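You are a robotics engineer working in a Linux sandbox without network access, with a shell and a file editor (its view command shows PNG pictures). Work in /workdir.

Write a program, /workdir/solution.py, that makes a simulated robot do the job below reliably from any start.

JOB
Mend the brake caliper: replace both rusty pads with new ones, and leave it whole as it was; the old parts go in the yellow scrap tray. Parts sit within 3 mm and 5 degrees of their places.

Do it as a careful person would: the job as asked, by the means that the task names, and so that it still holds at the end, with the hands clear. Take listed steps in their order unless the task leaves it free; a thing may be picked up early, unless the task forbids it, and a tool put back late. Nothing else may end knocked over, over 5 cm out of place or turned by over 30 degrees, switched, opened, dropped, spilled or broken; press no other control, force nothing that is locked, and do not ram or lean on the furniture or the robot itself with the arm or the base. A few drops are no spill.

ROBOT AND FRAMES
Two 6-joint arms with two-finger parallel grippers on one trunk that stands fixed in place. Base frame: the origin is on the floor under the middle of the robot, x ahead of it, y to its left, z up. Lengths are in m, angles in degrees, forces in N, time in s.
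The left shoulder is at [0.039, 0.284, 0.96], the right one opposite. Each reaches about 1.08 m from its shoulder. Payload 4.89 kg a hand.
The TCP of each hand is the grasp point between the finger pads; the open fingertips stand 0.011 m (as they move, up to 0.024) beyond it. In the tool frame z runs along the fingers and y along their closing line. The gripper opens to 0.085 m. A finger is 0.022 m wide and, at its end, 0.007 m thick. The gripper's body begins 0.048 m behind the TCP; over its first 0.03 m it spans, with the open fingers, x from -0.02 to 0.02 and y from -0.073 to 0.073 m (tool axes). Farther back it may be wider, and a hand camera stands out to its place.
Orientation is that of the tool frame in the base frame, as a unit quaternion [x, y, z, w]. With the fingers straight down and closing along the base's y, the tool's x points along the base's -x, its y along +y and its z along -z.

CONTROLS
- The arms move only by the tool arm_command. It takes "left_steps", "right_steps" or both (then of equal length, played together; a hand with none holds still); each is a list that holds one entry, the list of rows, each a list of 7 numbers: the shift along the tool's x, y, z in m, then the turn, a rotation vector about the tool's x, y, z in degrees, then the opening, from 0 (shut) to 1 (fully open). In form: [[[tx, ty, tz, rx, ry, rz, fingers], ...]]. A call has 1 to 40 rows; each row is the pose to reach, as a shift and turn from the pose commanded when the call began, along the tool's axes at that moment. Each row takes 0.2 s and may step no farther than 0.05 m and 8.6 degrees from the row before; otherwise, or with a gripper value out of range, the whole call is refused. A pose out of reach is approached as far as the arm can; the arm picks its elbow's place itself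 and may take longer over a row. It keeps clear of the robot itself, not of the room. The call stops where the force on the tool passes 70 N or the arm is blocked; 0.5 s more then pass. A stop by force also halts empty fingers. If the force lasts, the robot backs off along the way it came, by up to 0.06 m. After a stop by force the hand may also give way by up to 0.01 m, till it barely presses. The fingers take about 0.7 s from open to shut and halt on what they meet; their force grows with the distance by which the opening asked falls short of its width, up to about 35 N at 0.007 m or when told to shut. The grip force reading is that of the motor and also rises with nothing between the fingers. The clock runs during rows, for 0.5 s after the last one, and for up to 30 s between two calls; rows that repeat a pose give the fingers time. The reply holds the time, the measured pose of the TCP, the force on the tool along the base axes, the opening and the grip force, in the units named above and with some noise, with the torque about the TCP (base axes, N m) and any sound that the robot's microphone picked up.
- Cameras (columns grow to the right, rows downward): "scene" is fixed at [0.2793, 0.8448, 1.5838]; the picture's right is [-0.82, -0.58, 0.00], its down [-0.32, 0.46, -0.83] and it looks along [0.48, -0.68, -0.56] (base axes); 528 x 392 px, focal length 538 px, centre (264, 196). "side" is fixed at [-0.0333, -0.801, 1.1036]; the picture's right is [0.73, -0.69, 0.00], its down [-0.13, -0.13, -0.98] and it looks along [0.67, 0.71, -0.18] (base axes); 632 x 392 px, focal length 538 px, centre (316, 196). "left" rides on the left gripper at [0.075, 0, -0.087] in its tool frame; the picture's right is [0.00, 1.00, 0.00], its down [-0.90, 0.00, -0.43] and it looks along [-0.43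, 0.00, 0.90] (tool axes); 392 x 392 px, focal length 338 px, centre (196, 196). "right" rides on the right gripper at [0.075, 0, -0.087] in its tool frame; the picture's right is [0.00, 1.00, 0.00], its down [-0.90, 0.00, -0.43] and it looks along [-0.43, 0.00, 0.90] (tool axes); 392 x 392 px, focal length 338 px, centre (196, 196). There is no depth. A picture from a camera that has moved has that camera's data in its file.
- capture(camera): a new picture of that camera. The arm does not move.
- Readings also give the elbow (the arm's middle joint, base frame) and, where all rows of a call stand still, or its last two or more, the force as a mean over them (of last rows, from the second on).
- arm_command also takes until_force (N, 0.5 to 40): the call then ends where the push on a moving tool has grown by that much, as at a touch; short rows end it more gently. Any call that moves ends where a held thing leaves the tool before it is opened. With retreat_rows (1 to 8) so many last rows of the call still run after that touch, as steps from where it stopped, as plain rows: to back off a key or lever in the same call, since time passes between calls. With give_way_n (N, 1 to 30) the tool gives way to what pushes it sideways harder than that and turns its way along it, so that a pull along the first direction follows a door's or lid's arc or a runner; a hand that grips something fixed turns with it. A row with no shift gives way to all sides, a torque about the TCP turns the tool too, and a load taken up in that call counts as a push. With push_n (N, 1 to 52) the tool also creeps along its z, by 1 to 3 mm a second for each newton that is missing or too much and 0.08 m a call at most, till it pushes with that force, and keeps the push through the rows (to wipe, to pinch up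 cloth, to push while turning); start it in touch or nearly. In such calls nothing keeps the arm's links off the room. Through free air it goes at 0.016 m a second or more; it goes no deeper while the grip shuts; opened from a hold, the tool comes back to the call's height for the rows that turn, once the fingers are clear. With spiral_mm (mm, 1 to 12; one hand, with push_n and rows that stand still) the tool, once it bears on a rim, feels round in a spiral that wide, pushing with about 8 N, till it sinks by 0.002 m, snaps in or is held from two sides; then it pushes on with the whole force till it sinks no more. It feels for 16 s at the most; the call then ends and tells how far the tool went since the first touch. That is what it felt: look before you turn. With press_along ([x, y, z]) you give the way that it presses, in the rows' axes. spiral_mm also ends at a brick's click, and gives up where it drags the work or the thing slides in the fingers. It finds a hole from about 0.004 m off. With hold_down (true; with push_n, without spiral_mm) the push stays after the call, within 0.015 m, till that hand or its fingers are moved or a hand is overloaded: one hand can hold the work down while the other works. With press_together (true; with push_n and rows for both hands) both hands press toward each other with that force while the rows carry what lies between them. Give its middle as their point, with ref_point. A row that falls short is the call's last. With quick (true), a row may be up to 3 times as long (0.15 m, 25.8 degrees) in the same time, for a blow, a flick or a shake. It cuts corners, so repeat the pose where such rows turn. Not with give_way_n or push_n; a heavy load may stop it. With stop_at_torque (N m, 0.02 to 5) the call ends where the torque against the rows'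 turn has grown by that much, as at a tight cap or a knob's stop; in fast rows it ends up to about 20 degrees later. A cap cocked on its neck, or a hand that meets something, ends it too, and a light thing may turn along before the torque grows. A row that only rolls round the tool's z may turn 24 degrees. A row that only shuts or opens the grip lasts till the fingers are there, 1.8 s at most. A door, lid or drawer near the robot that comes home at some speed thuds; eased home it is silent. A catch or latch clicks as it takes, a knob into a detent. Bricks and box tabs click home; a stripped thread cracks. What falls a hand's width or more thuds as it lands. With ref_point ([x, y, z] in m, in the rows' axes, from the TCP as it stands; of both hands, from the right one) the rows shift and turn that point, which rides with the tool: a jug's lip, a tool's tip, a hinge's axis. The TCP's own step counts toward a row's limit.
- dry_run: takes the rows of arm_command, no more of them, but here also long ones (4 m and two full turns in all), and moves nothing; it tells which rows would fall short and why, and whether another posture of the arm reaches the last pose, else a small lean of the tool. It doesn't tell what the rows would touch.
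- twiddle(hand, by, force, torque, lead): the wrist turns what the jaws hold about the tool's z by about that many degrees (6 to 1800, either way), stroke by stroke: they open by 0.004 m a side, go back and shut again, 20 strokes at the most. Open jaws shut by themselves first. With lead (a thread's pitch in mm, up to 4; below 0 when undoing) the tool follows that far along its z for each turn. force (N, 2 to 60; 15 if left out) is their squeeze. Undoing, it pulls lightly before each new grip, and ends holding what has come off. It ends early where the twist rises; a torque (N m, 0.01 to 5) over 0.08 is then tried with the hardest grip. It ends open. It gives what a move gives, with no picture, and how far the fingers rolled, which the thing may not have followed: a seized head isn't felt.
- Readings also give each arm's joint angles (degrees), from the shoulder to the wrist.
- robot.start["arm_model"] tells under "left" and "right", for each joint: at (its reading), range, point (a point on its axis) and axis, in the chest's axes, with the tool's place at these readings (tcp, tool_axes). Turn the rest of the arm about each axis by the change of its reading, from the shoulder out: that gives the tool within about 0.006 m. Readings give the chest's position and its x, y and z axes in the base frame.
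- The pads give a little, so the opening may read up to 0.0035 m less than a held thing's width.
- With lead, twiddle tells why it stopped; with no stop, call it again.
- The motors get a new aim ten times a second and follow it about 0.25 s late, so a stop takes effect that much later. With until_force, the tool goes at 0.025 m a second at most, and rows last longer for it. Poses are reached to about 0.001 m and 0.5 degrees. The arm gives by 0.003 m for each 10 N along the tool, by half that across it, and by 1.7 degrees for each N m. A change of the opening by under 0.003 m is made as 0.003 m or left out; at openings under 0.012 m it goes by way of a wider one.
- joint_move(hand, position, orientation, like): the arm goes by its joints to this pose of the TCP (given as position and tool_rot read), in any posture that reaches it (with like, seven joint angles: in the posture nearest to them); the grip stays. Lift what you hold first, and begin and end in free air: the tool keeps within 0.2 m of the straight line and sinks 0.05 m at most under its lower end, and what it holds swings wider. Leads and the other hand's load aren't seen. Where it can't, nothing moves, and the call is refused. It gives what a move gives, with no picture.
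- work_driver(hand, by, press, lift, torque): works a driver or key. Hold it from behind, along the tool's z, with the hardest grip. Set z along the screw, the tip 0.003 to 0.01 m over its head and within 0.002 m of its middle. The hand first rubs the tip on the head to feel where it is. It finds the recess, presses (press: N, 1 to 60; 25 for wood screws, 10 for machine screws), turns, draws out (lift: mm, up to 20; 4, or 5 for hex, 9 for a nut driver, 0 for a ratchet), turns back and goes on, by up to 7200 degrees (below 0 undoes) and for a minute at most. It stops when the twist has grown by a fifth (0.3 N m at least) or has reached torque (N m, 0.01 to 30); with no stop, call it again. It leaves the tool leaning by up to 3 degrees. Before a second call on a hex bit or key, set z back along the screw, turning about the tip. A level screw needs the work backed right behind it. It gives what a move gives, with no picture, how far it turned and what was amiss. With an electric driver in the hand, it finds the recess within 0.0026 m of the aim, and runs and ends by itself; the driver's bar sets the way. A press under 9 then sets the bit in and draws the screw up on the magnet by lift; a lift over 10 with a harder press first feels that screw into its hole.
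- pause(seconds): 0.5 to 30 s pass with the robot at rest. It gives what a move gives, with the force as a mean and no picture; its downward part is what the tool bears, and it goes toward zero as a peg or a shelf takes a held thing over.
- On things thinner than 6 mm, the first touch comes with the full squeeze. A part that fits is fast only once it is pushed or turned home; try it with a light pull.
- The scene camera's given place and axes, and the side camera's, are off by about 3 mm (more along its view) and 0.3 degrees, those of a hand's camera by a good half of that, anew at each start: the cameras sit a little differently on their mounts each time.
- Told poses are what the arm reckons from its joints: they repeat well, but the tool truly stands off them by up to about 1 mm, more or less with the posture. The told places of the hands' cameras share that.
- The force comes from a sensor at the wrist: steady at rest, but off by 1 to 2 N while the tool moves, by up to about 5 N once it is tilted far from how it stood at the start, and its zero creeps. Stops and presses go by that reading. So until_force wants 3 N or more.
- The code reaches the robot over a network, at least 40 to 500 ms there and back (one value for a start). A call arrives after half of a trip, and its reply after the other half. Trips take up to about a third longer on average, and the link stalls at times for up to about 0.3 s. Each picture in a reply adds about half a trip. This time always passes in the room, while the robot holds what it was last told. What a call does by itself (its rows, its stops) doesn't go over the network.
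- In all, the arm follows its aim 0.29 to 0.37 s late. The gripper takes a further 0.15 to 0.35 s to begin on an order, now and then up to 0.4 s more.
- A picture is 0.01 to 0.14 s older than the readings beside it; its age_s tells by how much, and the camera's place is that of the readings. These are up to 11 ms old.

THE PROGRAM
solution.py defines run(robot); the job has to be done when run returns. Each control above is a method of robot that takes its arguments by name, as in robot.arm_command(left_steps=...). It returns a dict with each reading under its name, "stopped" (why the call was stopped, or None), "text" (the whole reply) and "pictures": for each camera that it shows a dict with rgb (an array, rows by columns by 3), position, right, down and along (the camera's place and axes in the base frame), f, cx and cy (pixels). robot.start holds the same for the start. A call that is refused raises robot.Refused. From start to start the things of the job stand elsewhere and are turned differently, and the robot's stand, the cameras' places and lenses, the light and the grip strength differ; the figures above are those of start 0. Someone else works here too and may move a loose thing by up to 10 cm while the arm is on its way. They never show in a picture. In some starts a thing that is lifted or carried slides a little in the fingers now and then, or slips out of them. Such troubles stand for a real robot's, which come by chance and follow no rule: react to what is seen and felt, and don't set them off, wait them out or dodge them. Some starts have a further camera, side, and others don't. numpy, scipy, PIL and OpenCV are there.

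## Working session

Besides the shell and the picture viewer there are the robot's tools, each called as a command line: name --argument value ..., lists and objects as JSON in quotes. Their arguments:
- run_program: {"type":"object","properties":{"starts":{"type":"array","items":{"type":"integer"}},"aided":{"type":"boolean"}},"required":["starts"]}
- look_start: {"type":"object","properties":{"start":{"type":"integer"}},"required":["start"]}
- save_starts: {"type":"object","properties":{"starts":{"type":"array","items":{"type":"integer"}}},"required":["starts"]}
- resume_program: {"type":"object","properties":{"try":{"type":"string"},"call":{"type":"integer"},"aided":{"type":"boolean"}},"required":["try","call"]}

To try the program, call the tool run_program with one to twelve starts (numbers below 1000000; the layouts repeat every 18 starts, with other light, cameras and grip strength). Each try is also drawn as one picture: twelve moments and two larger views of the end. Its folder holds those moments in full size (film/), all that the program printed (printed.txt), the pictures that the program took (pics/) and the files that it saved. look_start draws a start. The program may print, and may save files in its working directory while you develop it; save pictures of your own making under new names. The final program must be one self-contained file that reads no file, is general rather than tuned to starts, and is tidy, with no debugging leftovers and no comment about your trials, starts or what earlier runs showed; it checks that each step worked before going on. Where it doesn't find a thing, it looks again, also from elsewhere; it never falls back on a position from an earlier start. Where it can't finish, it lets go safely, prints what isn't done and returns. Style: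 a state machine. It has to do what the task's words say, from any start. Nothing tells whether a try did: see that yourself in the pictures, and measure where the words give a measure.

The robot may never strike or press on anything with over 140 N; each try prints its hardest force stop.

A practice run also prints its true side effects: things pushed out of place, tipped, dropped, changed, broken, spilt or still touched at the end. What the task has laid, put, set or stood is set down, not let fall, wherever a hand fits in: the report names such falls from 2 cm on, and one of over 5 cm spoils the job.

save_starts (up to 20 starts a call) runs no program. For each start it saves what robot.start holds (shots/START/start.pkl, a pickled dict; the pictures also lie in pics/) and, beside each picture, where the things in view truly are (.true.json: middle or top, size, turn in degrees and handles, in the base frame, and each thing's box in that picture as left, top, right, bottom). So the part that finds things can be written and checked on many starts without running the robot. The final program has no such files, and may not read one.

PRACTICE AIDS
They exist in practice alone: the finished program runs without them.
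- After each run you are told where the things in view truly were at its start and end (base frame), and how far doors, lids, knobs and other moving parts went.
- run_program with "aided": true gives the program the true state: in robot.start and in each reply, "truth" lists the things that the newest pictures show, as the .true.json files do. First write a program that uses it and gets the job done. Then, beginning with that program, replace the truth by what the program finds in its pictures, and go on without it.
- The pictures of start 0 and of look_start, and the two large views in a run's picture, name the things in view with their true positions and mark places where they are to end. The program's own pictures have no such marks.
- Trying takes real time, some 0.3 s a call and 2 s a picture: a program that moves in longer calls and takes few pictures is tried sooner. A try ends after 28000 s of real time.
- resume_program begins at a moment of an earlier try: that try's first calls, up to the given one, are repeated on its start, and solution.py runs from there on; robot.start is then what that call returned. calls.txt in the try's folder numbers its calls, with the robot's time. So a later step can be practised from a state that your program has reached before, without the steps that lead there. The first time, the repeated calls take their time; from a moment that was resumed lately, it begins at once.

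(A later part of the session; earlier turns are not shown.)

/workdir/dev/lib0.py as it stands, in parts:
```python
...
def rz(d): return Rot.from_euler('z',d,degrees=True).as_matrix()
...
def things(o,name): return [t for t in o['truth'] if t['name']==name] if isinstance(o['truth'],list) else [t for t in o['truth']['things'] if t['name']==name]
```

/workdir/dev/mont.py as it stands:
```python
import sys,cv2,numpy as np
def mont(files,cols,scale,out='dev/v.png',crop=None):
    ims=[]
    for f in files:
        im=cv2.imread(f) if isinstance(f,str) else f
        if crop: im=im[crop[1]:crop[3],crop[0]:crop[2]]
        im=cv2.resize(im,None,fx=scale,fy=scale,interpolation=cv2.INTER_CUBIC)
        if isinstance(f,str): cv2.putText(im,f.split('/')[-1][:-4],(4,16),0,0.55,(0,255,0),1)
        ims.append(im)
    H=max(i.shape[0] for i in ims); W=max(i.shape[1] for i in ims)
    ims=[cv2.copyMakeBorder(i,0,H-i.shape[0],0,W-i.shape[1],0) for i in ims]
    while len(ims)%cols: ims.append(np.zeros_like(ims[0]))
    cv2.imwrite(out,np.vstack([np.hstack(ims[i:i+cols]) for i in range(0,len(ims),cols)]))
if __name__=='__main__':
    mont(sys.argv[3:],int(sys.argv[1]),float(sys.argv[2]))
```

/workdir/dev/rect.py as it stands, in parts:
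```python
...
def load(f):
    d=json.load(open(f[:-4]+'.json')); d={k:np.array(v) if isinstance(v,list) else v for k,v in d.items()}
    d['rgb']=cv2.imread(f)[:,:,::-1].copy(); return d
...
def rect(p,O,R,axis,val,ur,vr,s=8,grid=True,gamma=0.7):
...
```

View /workdir/dev/v1.png

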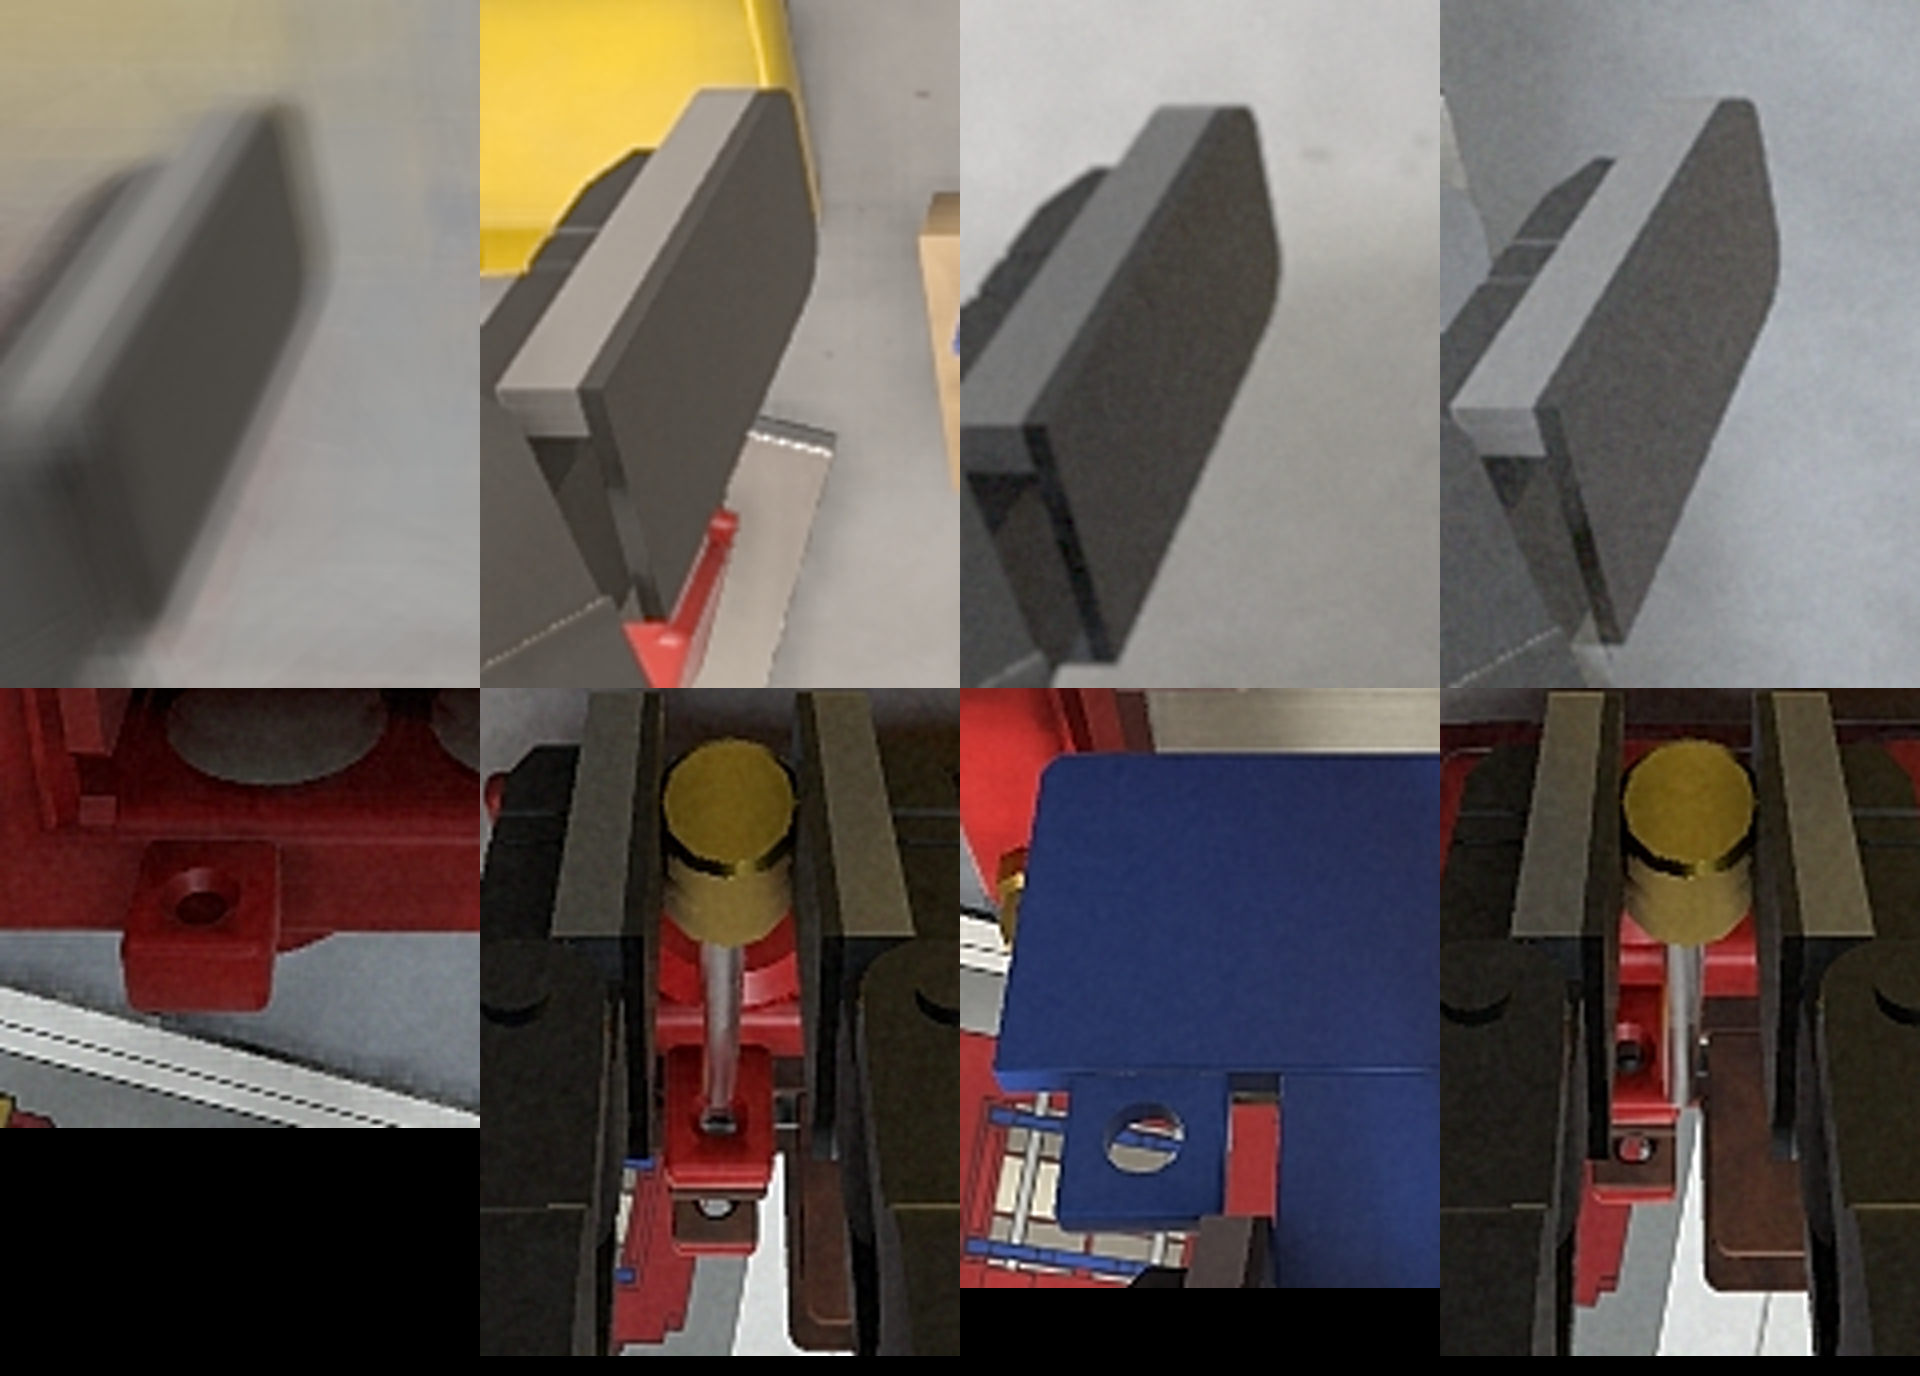

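View /workdir/dev/v.png

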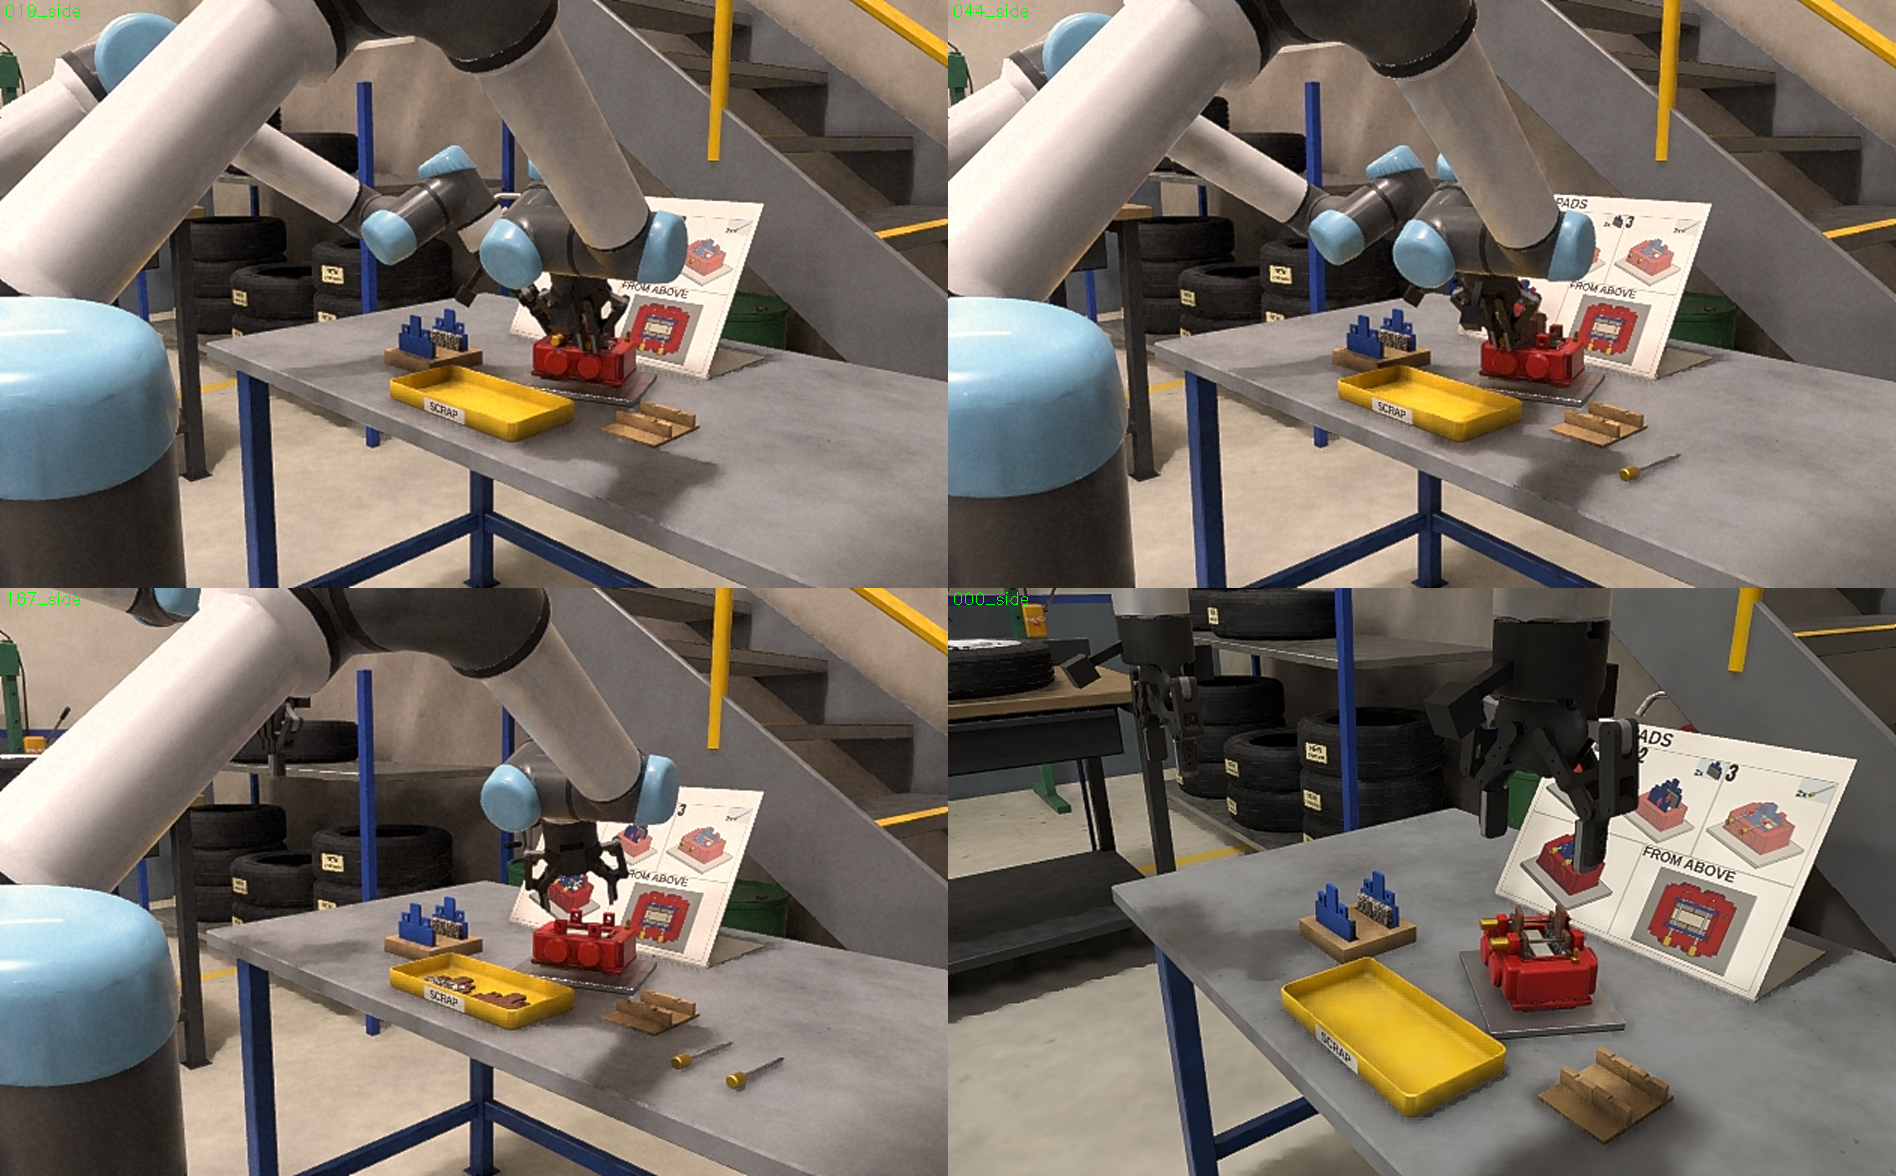

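```bash
mkdir -p /workdir/dev/src; cd /workdir; cat > dev/src/10_geometry.py <<'E'
"""Change both pads of a brake caliper with a two-armed robot."""
import itertools

import cv2
import numpy as np
from scipy.spatial import ConvexHull
from scipy.spatial.transform import Rotation

MM = 1e-3
X, Y, Z = np.eye(3)
HANDS = ("right", "left")


# ---------------------------------------------------------------- poses (4 x 4, metres, degrees)

def unit(v):
    v = np.asarray(v, float)
    return v / (np.linalg.norm(v, axis=-1, keepdims=True) + 1e-12)


def frame(place=(0, 0, 0), axes=None):
    pose = np.eye(4)
    pose[:3, 3] = place
    if axes is not None:
        pose[:3, :3] = axes
    return pose


def shift(x=0.0, y=0.0, z=0.0):
    """A shift given in millimetres."""
    return frame(np.array([x, y, z]) * MM)


def turn(axis, degrees):
    return frame(axes=Rotation.from_rotvec(unit(axis) * degrees, degrees=True).as_matrix())


def inverse(pose):
    return frame(-pose[:3, :3].T @ pose[:3, 3], pose[:3, :3].T)


def apply(pose, points):
    return np.asarray(points) @ pose[:3, :3].T + pose[:3, 3]


def moved(pose, by):
    return frame(pose[:3, 3] + by, pose[:3, :3])


def raised(pose, mm):
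    return moved(pose, Z * mm * MM)


def heading(v):
    return np.degrees(np.arctan2(v[1], v[0]))


def upright(place, yaw):
    return frame(place) @ turn(Z, yaw)


def rotation_vector(pose):
    return Rotation.from_matrix(pose[:3, :3]).as_rotvec(degrees=True)


def angle_between(a, b):
    return np.degrees(np.arccos(np.clip(unit(a) @ unit(b), -1, 1)))


def apart(a, b):
    """Distance (mm) and angle (degrees) between two poses."""
    return np.linalg.norm(a[:3, 3] - b[:3, 3]) / MM, np.linalg.norm(rotation_vector(inverse(a) @ b))


# ---------------------------------------------------------------- shapes (given in millimetres)

class Solid:
    """A convex piece of one colour. Pieces that are not `exact` hide things but give no outline."""

    def __init__(self, colour, points, exact=True):
        points = np.asarray(points, float) * MM
        hull = ConvexHull(points)
        self.colour, self.exact = colour, exact
        self.points = points[hull.vertices]
        self.planes = hull.equations[np.unique(hull.equations.round(6), axis=0, return_index=True)[1]]
        self.low, self.high = self.points.min(0), self.points.max(0)
        self.centre = (self.low + self.high) / 2
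        self.radius = np.linalg.norm(self.points - self.centre, axis=1).max()


def box(colour, xs, ys, zs, rounding=0.0, exact=True):
    low, high = np.sort(np.array([xs, ys, zs], float)).T
    signs = np.array(list(itertools.product((-1, 1), repeat=3)))
    corners = (low + high) / 2 + signs * ((high - low) / 2 - rounding)
    octant = unit([d for d in itertools.product((0, 1), repeat=3) if any(d)]) * rounding * 1.03
    return Solid(colour, (corners[:, None] + signs[:, None] * np.minimum(octant, rounding)).reshape(-1, 3), exact)


def lathe(colour, profile, y=0.0, z=0.0, sides=20, exact=True):
    """A round piece along x, from (x, radius) pairs."""
    angles = np.arange(sides) * 2 * np.pi / sides
    return Solid(colour, [(x, y + r * np.cos(a), z + r * np.sin(a)) for x, r in profile for a in angles], exact)


def plate(colour, xs, half_outline, y=0.0, exact=True):
    """A flat piece across x, mirrored about y, from (half width, z) pairs."""
    return Solid(colour, [(x, y + s * w, z) for x in xs for s in (-1, 1) for w, z in half_outline], exact)


class Body:
    """Solids at a pose."""

    def __init__(self, solids, pose):
        self.solids, self.pose = solids, pose

    def at(self, pose):
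        return Body(self.solids, pose)

    @property
    def place(self):
        return self.pose[:3, 3]


def cast(bodies, origin, rays):
    """Depth, in ray lengths, and colour of what each ray meets first."""
    depth, colour = np.full(len(rays), np.inf), np.full(len(rays), "", "U8")
    lengths = np.linalg.norm(rays, axis=1)
    for body in bodies:
        start, ways = apply(inverse(body.pose), origin), rays @ body.pose[:3, :3]
        for solid in body.solids:
            to = solid.centre - start
            reach = to @ to - solid.radius ** 2
            near = np.flatnonzero(ways @ to > np.sqrt(reach) * lengths) if reach > 0 else np.arange(len(rays))
            if not len(near):
                continue
            slope = ways[near] @ solid.planes[:, :3].T
            slope[slope == 0] = 1e-12
            t = -(solid.planes[:, :3] @ start + solid.planes[:, 3]) / slope
            enter, leave = np.where(slope < 0, t, -np.inf).max(1), np.where(slope > 0, t, np.inf).min(1)
            hit = (enter < leave) & (enter > 0) & (enter < depth[near])
            depth[near[hit]], colour[near[hit]] = enter[hit], solid.colour
    return depth, colour


def clearance(balls, bodies, horizon=0.03):
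    """The least gap between balls (x, y, z, radius) and bodies, `horizon` at the most."""
    least = horizon
    for body in bodies:
        low, high = np.array([s.low for s in body.solids]), np.array([s.high for s in body.solids])
        centres, radii = apply(inverse(body.pose), balls[:, :3]), balls[:, 3]
        near = np.maximum(low.min(0) - centres, centres - high.max(0)).max(1) - radii < least
        if not near.any():
            continue
        centres, radii = centres[near], radii[near]
        outside = np.maximum(low[:, None] - centres, centres - high[:, None])
        gaps = np.linalg.norm(np.maximum(outside, 0), axis=2) + np.minimum(outside.max(2), 0) - radii
        for solid, gap in zip(body.solids, gaps):
            close = gap < least
            if close.any():
                faces = (centres[close] @ solid.planes[:, :3].T + solid.planes[:, 3]).max(1) - radii[close]
                least = min(least, np.maximum(gap[close], faces).min())
    return least
E
cat > dev/t.py <<'E'
exec(open('dev/rect.py').read())
O=np.array([0.899,-0.057,0.74]); R=rz(22)
P='runs/004_start0/pics/%03d_right.png'
ims=[rect(load(P%165),O,R,'z',67,(-75,75),(-60,60),6),rect(load(P%142),O,R,'z',67,(-75,75),(-60,60),6),rect(load('runs/002_start0/pics/019_right.png'),O,R,'x',-50,(-75,75),(-10,110),6),rect(load(P%147),O,R,'x',-43,(-75,75),(-10,110),6)]
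mont(ims,2,1)
E
python3 dev/t.py
```

```text
(no output)
```

View /workdir/dev/v.png

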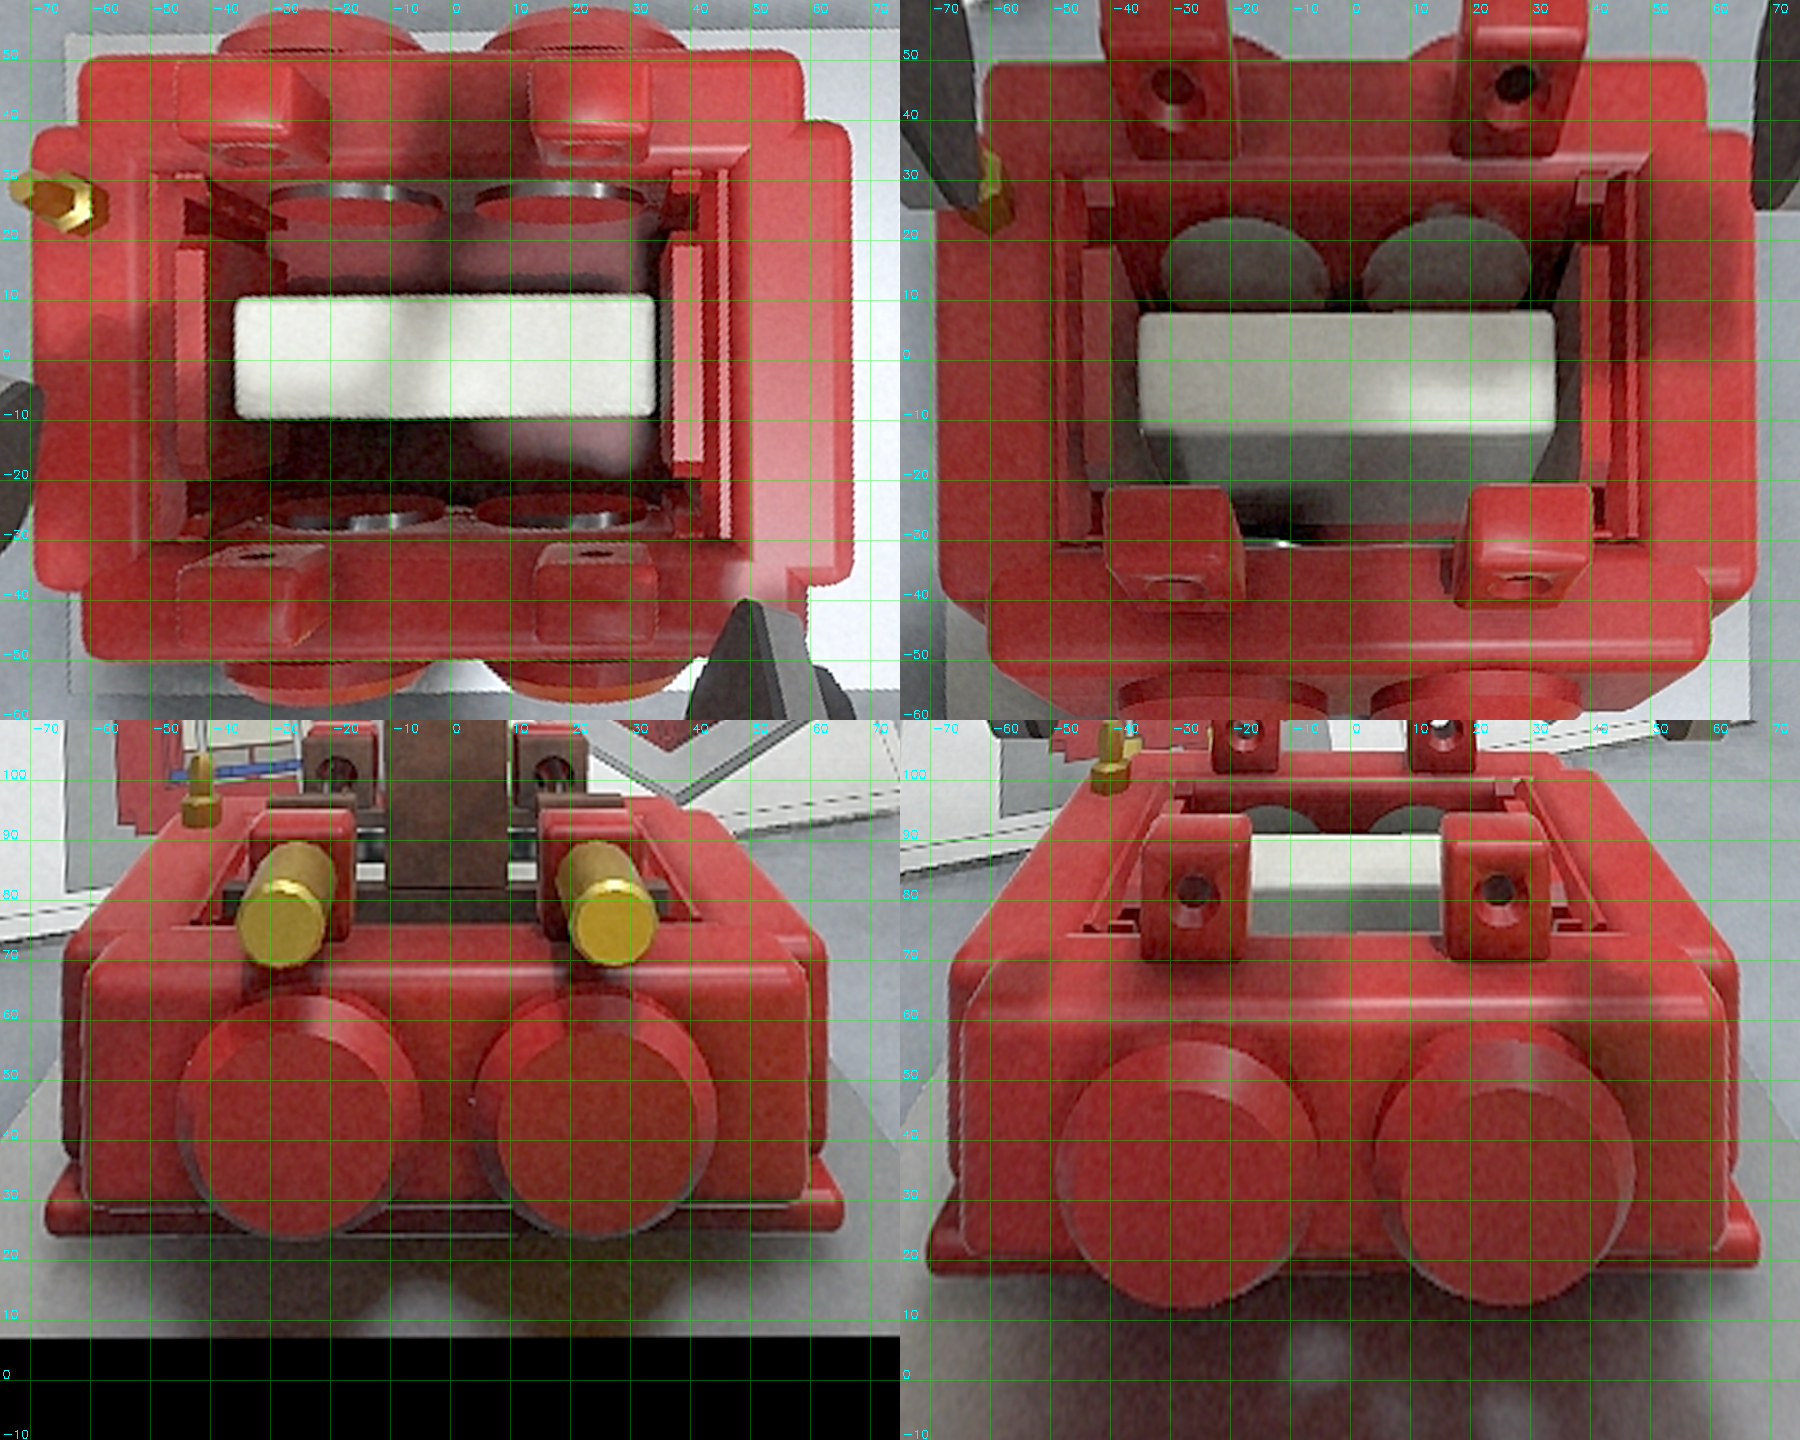

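```bash
cd /workdir; cat > dev/src/30_vision.py <<'E'


# ---------------------------------------------------------------- pictures

def ramp(value, zero, one):
    return np.clip((value - zero) / (one - zero), 0, 1)


def likeness(rgb, colour):
    """How much each pixel looks like a colour, from 0 to 1."""
    r, g, b = rgb[..., 0], rgb[..., 1], rgb[..., 2]
    reddish, yellowish = (r - g) / (r + g + 20), (g - b) / (g + b + 20)
    if colour == "red":
        return ramp(reddish - np.maximum(yellowish, 0), 0.17, 0.33)
    if colour == "blue":
        return ramp((b - r) / (b + r + 20), 0.22, 0.36) * ramp((b - g) / (b + g + 20), 0.1, 0.18)
    if colour in ("yellow", "brass"):
        return ramp(yellowish, 0.2 if colour == "brass" else 0.36, 0.34 if colour == "brass" else 0.5) * ramp(reddish, 0.3, 0.2)
    if colour == "wood":
        return ramp(yellowish, 0.09, 0.14) * ramp(yellowish, 0.42, 0.34) * ramp(reddish, 0.04, 0.08) * ramp(reddish, 0.26, 0.2)
    if colour == "rust":
        return ramp(reddish, 0.1, 0.15) * ramp(reddish, 0.44, 0.36) * ramp(yellowish, 0.0, 0.04) * ramp(yellowish / (reddish + 0.02), 1.3, 1.0)
    raise ValueError(colour)


class View:
    """One picture with its camera. `robot` holds the parts of the robot that may hide things."""

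    def __init__(self, picture, pose, robot=()):
        self.rgb = np.asarray(picture["rgb"], np.float32)
        self.pose, self.robot = pose, list(robot)
        self.focal, self.middle = picture["f"], np.array([picture["cx"], picture["cy"]])
        self.size = np.array(self.rgb.shape[1::-1])
        self.origin = pose[:3, 3]
        self.maps = {}

    def project(self, points):
        local = apply(inverse(self.pose), points)
        return local[..., :2] / np.maximum(local[..., 2:], 1e-3) * self.focal + self.middle

    def rays(self, pixels):
        slopes = (np.asarray(pixels, float) - self.middle) / self.focal
        return np.concatenate([slopes, np.ones(slopes.shape[:-1] + (1,))], -1) @ self.pose[:3, :3].T

    def on_level(self, pixels, height):
        rays = self.rays(pixels)
        return self.origin + rays * (height - self.origin[2]) / np.minimum(rays[..., 2:], -1e-3)

    def covers(self, pixels, border=2):
        return ((pixels > border) & (pixels < self.size - border)).all(-1)

    def map(self, colour):
        if colour not in self.maps:
            self.maps[colour] = likeness(cv2.GaussianBlur(self.rgb, (0, 0), 0.7), colour).astype(np.float32)
        return self.maps[colour]

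    @staticmethod
    def sample(image, pixels):
        where = (pixels - 0.5).astype(np.float32)
        return cv2.remap(image, where[..., 0], where[..., 1], cv2.INTER_LINEAR, borderMode=cv2.BORDER_REPLICATE)


def camera_pose(picture):
    axes = np.column_stack([picture["right"], picture["down"], picture["along"]])
    return frame(picture["position"], Rotation.from_matrix(axes).as_matrix())


TINTS = ("red", "blue", "yellow", "brass", "wood", "rust")


def outline(view, body, others, spacing=2.5):
    """Visible points of a body's outline (its own frame), their normals and the colours on both sides."""
    to_camera = inverse(view.pose) @ body.pose
    found = []
    for solid in body.solids:
        depth = apply(to_camera, solid.points)[:, 2]
        if not solid.exact or depth.min() < 0.02:
            continue
        pixels = view.project(apply(body.pose, solid.points))
        ring = cv2.convexHull(pixels.astype(np.float32), returnPoints=False).ravel()
        after = np.roll(ring, -1)
        sides = pixels[after] - pixels[ring]
        ends = np.cumsum(np.linalg.norm(sides, axis=1))
        along = np.arange(spacing / 2, min(ends[-1], 4000), spacing)
        k = np.searchsorted(ends, along)
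        rest = (ends[k] - along) / np.linalg.norm(sides[k], axis=1)
        first, second = rest / depth[ring[k]], (1 - rest) / depth[after[k]]
        share = (first / (first + second))[:, None]
        normals = unit(sides[k][:, ::-1] * (1, -1))
        normals *= np.sign(((pixels[ring[k]] - pixels.mean(0)) * normals).sum(1, keepdims=True))
        found.append((share * solid.points[ring[k]] + (1 - share) * solid.points[after[k]], normals,
                      np.full(len(k), solid.colour, "U8")))
    if not found:
        return np.zeros((0, 3)), np.zeros((0, 2)), np.zeros(0, "U8"), np.zeros(0, "U8")
    points, normals, inside = (np.concatenate(column) for column in zip(*found))
    pixels = view.project(apply(body.pose, points))
    own_depth = apply(to_camera, points)[:, 2]
    keep = np.flatnonzero(view.covers(pixels, 4))
    outside = inside.copy()
    for offset in (0.7, 3.0, -1.5):
        depth, colour = cast([body, *others, *view.robot], view.origin, view.rays(pixels[keep] + offset * normals[keep]))
        if offset > 0:
            outside[keep] = colour
            keep = keep[(colour != inside[keep]) & (depth > own_depth[keep] - 1.5 * MM)]
        else:
            keep = keep[colour == inside[keep]]
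    keep = keep[np.isin(inside[keep], TINTS + ("rubber",)) | np.isin(outside[keep], TINTS)]
    return points[keep], normals[keep], inside[keep], outside[keep]


def find_edges(view, pixels, normals, inside, outside, reach):
    """How far along its normal each outline point finds its edge (pixels), and whether it does."""
    offsets = np.arange(-2 * reach - 5, 2 * reach + 6) / 2
    colours = view.sample(view.rgb, pixels[:, None] + offsets[:, None] * normals[:, None])
    member = np.zeros(colours.shape[:2])
    tinted = np.isin(inside, TINTS)
    rubber = inside == "rubber"
    for tint in TINTS:
        member[inside == tint] = likeness(colours[inside == tint], tint)
        behind = ~tinted & ~rubber & (outside == tint)
        member[behind] = 1 - likeness(colours[behind], tint)
    member[rubber] = -np.log(colours[rubber].mean(2) + 10) * 1.5
    steps = np.lib.stride_tricks.sliding_window_view(member, 11, axis=1) @ np.array([1] * 5 + [0] + [-1] * 5) / 5
    best = (np.minimum(steps, 1 + 0.1 * steps) - 0.25 * np.abs(offsets[5:-5]) / reach).argmax(1)
    rows = np.arange(len(pixels))
    window = colours[rows[:, None], best[:, None] + np.arange(11)]
    window = np.where(rubber[:, None, None], window, window - window.mean(2, keepdims=True))
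    inner, outer = window[:, :2].mean(1), window[:, -2:].mean(1)
    contrast = ((inner - outer) ** 2).sum(1)
    share = ((window[:, 2:9] - outer[:, None]) * (inner - outer)[:, None]).sum(2) / (contrast[:, None] + 1e-6)
    return offsets[5 + best] + (share.clip(0, 1).sum(1) - 3.5) / 2, (steps[rows, best] > 0.45) & (contrast > 60)


def nudge(pose, anchor, step):
    """A pose after a step (mm, degrees) along and about the axes of an anchor frame."""
    change = frame(step[:3] * MM, Rotation.from_rotvec(step[3:], degrees=True).as_matrix())
    return anchor @ change @ inverse(anchor) @ pose


def fit(body, views, others, freedom, anchor=None, reaches=(10, 6, 3, 2)):
    """Lay a body's outline on the edges in some views.

    `freedom` tells how far it may be off (mm, degrees) along and about the axes of `anchor`.
    Returns the fitted body and the share of its outline that lies on edges.
    """
    anchor = body.pose if anchor is None else anchor
    freedom = np.asarray(freedom, float)
    free = np.flatnonzero(freedom)
    step, support, current = np.zeros(6), 0.0, body
    for reach in reaches:
        targets, count = [], 0
        for view in views:
            points, normals, inside, outside = outline(view, current, others)
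            if len(points):
                pixels = view.project(apply(current.pose, points))
                offset, good = find_edges(view, pixels, normals, inside, outside, reach)
                targets.append((view, points[good], normals[good], ((pixels * normals).sum(1) + offset)[good]))
                count += len(points)
        if sum(len(t[1]) for t in targets) < 12:
            return current, 0.0

        def misses(trial):
            pose = nudge(body.pose, anchor, trial)
            return np.concatenate([(v.project(apply(pose, p)) * n).sum(1) - at for v, p, n, at in targets])

        for scale in np.geomspace(reach / 2, max(reach / 6, 0.5), 4):
            miss = misses(step)
            slopes = np.column_stack([(misses(step + 0.01 * e) - miss) / 0.01 for e in np.eye(6)[free]])
            weighted = slopes.T / (1 + (miss / scale) ** 2) ** 2 / 4
            stiffness = 1 / freedom[free] ** 2
            step[free] -= np.linalg.solve(weighted @ slopes + np.diag(stiffness), weighted @ miss + stiffness * step[free])
        current = body.at(nudge(body.pose, anchor, step))
        support = (np.abs(misses(step)) < 1.2).sum() / count
    return current, support
E
cat > dev/common.py <<'E'
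import glob,json,pickle,sys,time
sys.path.insert(0,'/workdir/dev')
from mont import mont
def loadsrc(*names):
    for f in sorted(glob.glob('/workdir/dev/src/*.py')):
        if not names or any(n in f for n in names): exec(compile(open(f).read(),f,'exec'),globals())
def loadpic(f):
    import cv2,numpy as np
    d=json.load(open(f[:-4]+'.json')); d={k:np.array(v) if isinstance(v,list) else v for k,v in d.items()}
    d['rgb']=cv2.imread(f)[:,:,::-1].copy(); return d
def draw(view,bodies,others=(),s=2,gamma=0.75,reach=3):
    im=cv2.resize((255*(view.rgb[:,:,::-1]/255)**gamma).astype(np.uint8),None,fx=s,fy=s,interpolation=cv2.INTER_CUBIC)
    for b in bodies:
        P,N,I,O=outline(view,b,[o for o in list(bodies)+list(others) if o is not b])
        if not len(P): continue
        uv=view.project(apply(b.pose,P)); off,good=find_edges(view,uv,N,I,O,reach)
        for p,o,g in zip(uv,off,good):
            c=(0,255,0) if g and abs(o)<1.2 else (255,255,0) if g else (255,0,255)
            cv2.circle(im,(int(p[0]*s*16-8),int(p[1]*s*16-8)),14,c,-1,cv2.LINE_AA,4)
    return im
def wire(view,bodies,s=2,gamma=0.75,im=None,col=(0,255,0)):
    if im is None: im=cv2.resize((255*(view.rgb[:,:,::-1]/255)**gamma).astype(np.uint8),None,fx=s,fy=s,interpolation=cv2.INTER_CUBIC)
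    for b in bodies:
        for so in b.solids:
            P=apply(b.pose,so.points)
            if apply(inverse(view.pose),P)[:,2].min()<0.01: continue
            h=cv2.convexHull((view.project(P)*s*16-8).astype(np.int32))
            cv2.polylines(im,[h],True,col,1,cv2.LINE_AA,4)
    return im
def truths(i,name):
    T={}
    for f in glob.glob(f'/workdir/shots/{i}/pics/*.true.json'):
        for t in json.load(open(f))['things']:
            if t['name']==name: T[tuple(t['centre'])]=t
    return [T[k] for k in sorted(T)]
E
cat > dev/fitcal.py <<'E'
exec(open('dev/common.py').read()); loadsrc('10_','30_')
np.set_printoptions(precision=2,suppress=True,linewidth=200)
P=dict(top=69,xb=49,yb=59,ye=67,xe=37,r=4,zb=22,fx=48,fy=67,fz0=20,fz1=26,by=24,bz=42,br=19.5,bx1=53,bx2=57,br2=15.5,lx0=30.5,lx1=42.5,lw=9,lz=89,dx=10,dy=34,dz=66,hx=-63,hr=7,hz=80)
def model(p,pins):
    globals().update({'_'+k:v for k,v in p.items()})
    S=[box('red',(-_fx,_fx),(-_fy,_fy),(_fz0,_fz1),2),box('disc',(-_dx,_dx),(-_dy,_dy),(26,_dz),1),box('steel',(-75,75),(-95,95),(0,9),exact=False)]
    for s in(-1,1):
        S+=[box('red',(s*30,s*_xb),(-_yb,_yb),(_zb,_top),_r),box('red',(-_xe,_xe),(s*45,s*_ye),(_zb,_top),_r),box('red',(-18,18),(s*37,s*46),(26,_top-3),exact=False)]
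        for t in(-1,1):
            S+=[lathe('red',[(s*45,_br),(s*_bx1,_br),(s*_bx2,_br2)],t*_by,_bz,32),box('red',(s*_lx0,s*_lx1),(t*26-_lw,t*26+_lw),(60,_lz),1.5)]
        if pins:
            S+=[lathe('brass',[(_hx,_hr-1),(_hx+1,_hr),(-43,_hr)],26*s,_hz),lathe('steel',[(-43,2.5),(46,2.5)],26*s,80,exact=False)]
            S+=[box('rust',(s*18,s*27),(-44,44),(26,70),exact=False),box('rust',(s*20,s*27),(-36,36),(70,90),exact=False),box('rust',(s*20,s*27),(-13,13),(70,109),exact=False)]
    S+=[box('brass',(18,28),(-62,-51),(66,86),exact=False)]
    return S
CAM=frame([0.075,0,-0.087],np.column_stack([[0,1,0],[-0.9012,0,-0.4334],[-0.4334,0,0.9012]]))
FING=[box('finger',(-13,13),(s*41,s*70),(-40,13),exact=False) for s in(-1,1)]
RUB=lambda q:[Solid('rubber',[(x,s*y,z) for y in(q[0],q[0]+1.5) for x,z in [(sx*w,z) for sx in(-1,1) for w,z in((q[1]-1.5,q[2]),(q[1],q[2]-1.5),(q[1],q[2]-37.5))]]) for s in(-1,1)]
files=[('runs/002_start0/pics/%03d_right.png'%k,1) for k in(5,9,14,19,24,29,34,39)]+[('runs/004_start0/pics/%03d_right.png'%k,0) for k in(142,147,151,156,160,165)]
pics=[(loadpic(f),p) for f,p in files]
keys=list(P); x=np.array([P[k] for k in keys]+[0]*12,float)
def build(x):
    p=dict(zip(keys,x)); pose=upright([0.8992,-0.0572,0.74],22); pose=nudge(pose,pose,x[-12:-6])
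    mount=nudge(np.eye(4),np.eye(4),x[-6:])
    return {k:Body(model(p,k),pose) for k in(0,1)},[View(pc,camera_pose(pc)@mount,[Body(FING,camera_pose(pc)@inverse(CAM))]) for pc,_ in pics]
def support_pts(view,body,uv,N):
    # signed distance of the model's nearest silhouette along the normal, by support function of the owning solid
    pass
x0=x.copy(); sig=np.array([3.]*len(keys)+[3,3,0.05,0.01,0.01,2]+[2,2,2,.2,.2,.2]); sig[keys.index('lz')]=0.2; sig[keys.index('hz')]=0.2
for it,reach in enumerate([6,4,3,3,2,2,2]):
    B,V=build(x); T=[]
    for v,(pc,k) in zip(V,pics):
        Pn,N,I,O=outline(v,B[k],[]); uv=v.project(apply(B[k].pose,Pn)); off,good=find_edges(v,uv,N,I,O,reach)
        Pn,N,uv,off=Pn[good],N[good],uv[good],off[good]
        own=np.argmin([np.abs((Pn@s.planes[:,:3].T+s.planes[:,3]).max(1))+(0 if s.exact else 1) for s in B[k].solids],0)
        T.append((N,(uv*N).sum(1)+off,own))
    def res(x):
        B,V=build(x); out=[]
        for v,(pc,k),(N,at,own) in zip(V,pics,T):
            r=np.zeros(len(N))
            for j in np.unique(own):
                m=own==j; q=v.project(apply(B[k].pose,B[k].solids[j].points)); r[m]=(N[m]@q.T).max(1)-at[m]
            out.append(r)
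        return np.concatenate(out)
    r=res(x); J=np.column_stack([(res(x+e*0.05)-res(x-e*0.05))/0.1 for e in np.eye(len(x))])
    d=np.zeros(len(x))
    for _ in range(5):
        w=1/(1+((r+J@d)/max(0.5,reach/4))**2)**2
        d=-np.linalg.solve((J.T*w)@J+np.diag(1/sig**2),(J.T*w)@r+(x-x0)/sig**2)
    x+=d; print(it,len(r),np.median(np.abs(r)),x[-12:])
print({k:round(float(v),1) for k,v in zip(keys,x)})
B,V=build(x)
mont([draw(V[i],[B[pics[i][1]]],s=1.6) for i in(1,3,4,8,11,13)],3,1)
pickle.dump(x,open('dev/calx.pkl','wb'))
E
time python3 dev/fitcal.py
```

```text
0 5731 2.0264979600905804 [-0.   -1.01  0.09 -0.   -0.   -0.19 -1.34  1.09 -0.92  0.21  0.32 -0.14]
1 5668 0.3937835097313567 [ 0.14 -1.03  0.08 -0.   -0.   -0.25 -1.36  1.17 -1.06  0.25  0.33 -0.1 ]
2 5724 0.31444925069803276 [ 0.17 -1.04  0.07 -0.   -0.   -0.27 -1.33  1.15 -1.12  0.24  0.32 -0.1 ]
3 5717 0.3074939250944908 [ 0.17 -1.04  0.07 -0.   -0.   -0.28 -1.32  1.16 -1.15  0.25  0.32 -0.1 ]
4 5606 0.28481292724610796 [ 0.2  -1.05  0.05 -0.    0.   -0.3  -1.3   1.04 -1.09  0.22  0.32 -0.09]
5 5580 0.2806380391121195 [ 0.21 -1.05  0.05 -0.    0.   -0.3  -1.28  1.01 -1.1   0.21  0.31 -0.08]
6 5584 0.28068155050268473 [ 0.22 -1.05  0.05 -0.    0.   -0.3  -1.29  1.   -1.08  0.21  0.31 -0.09]
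{'top': 68.2, 'xb': 51.9, 'yb': 61.7, 'ye': 69.7, 'xe': 39.9, 'r': 4.5, 'zb': 27.3, 'fx': 48.0, 'fy': 70.1, 'fz0': 21.9, 'fz1': 25.5, 'by': 24.1, 'bz': 46.7, 'br': 19.9, 'bx1': 54.7, 'bx2': 59.7, 'br2': 16.7, 'lx0': 31.1, 'lx1': 42.7, 'lw': 8.7, 'lz': 89.4, 'dx': 10.5, 'dy': 36.1, 'dz': 64.9, 'hx': -63.2, 'hr': 6.6, 'hz': 80.3}
real	0m44.990s
user	0m40.563s
sys	0m3.895s
```

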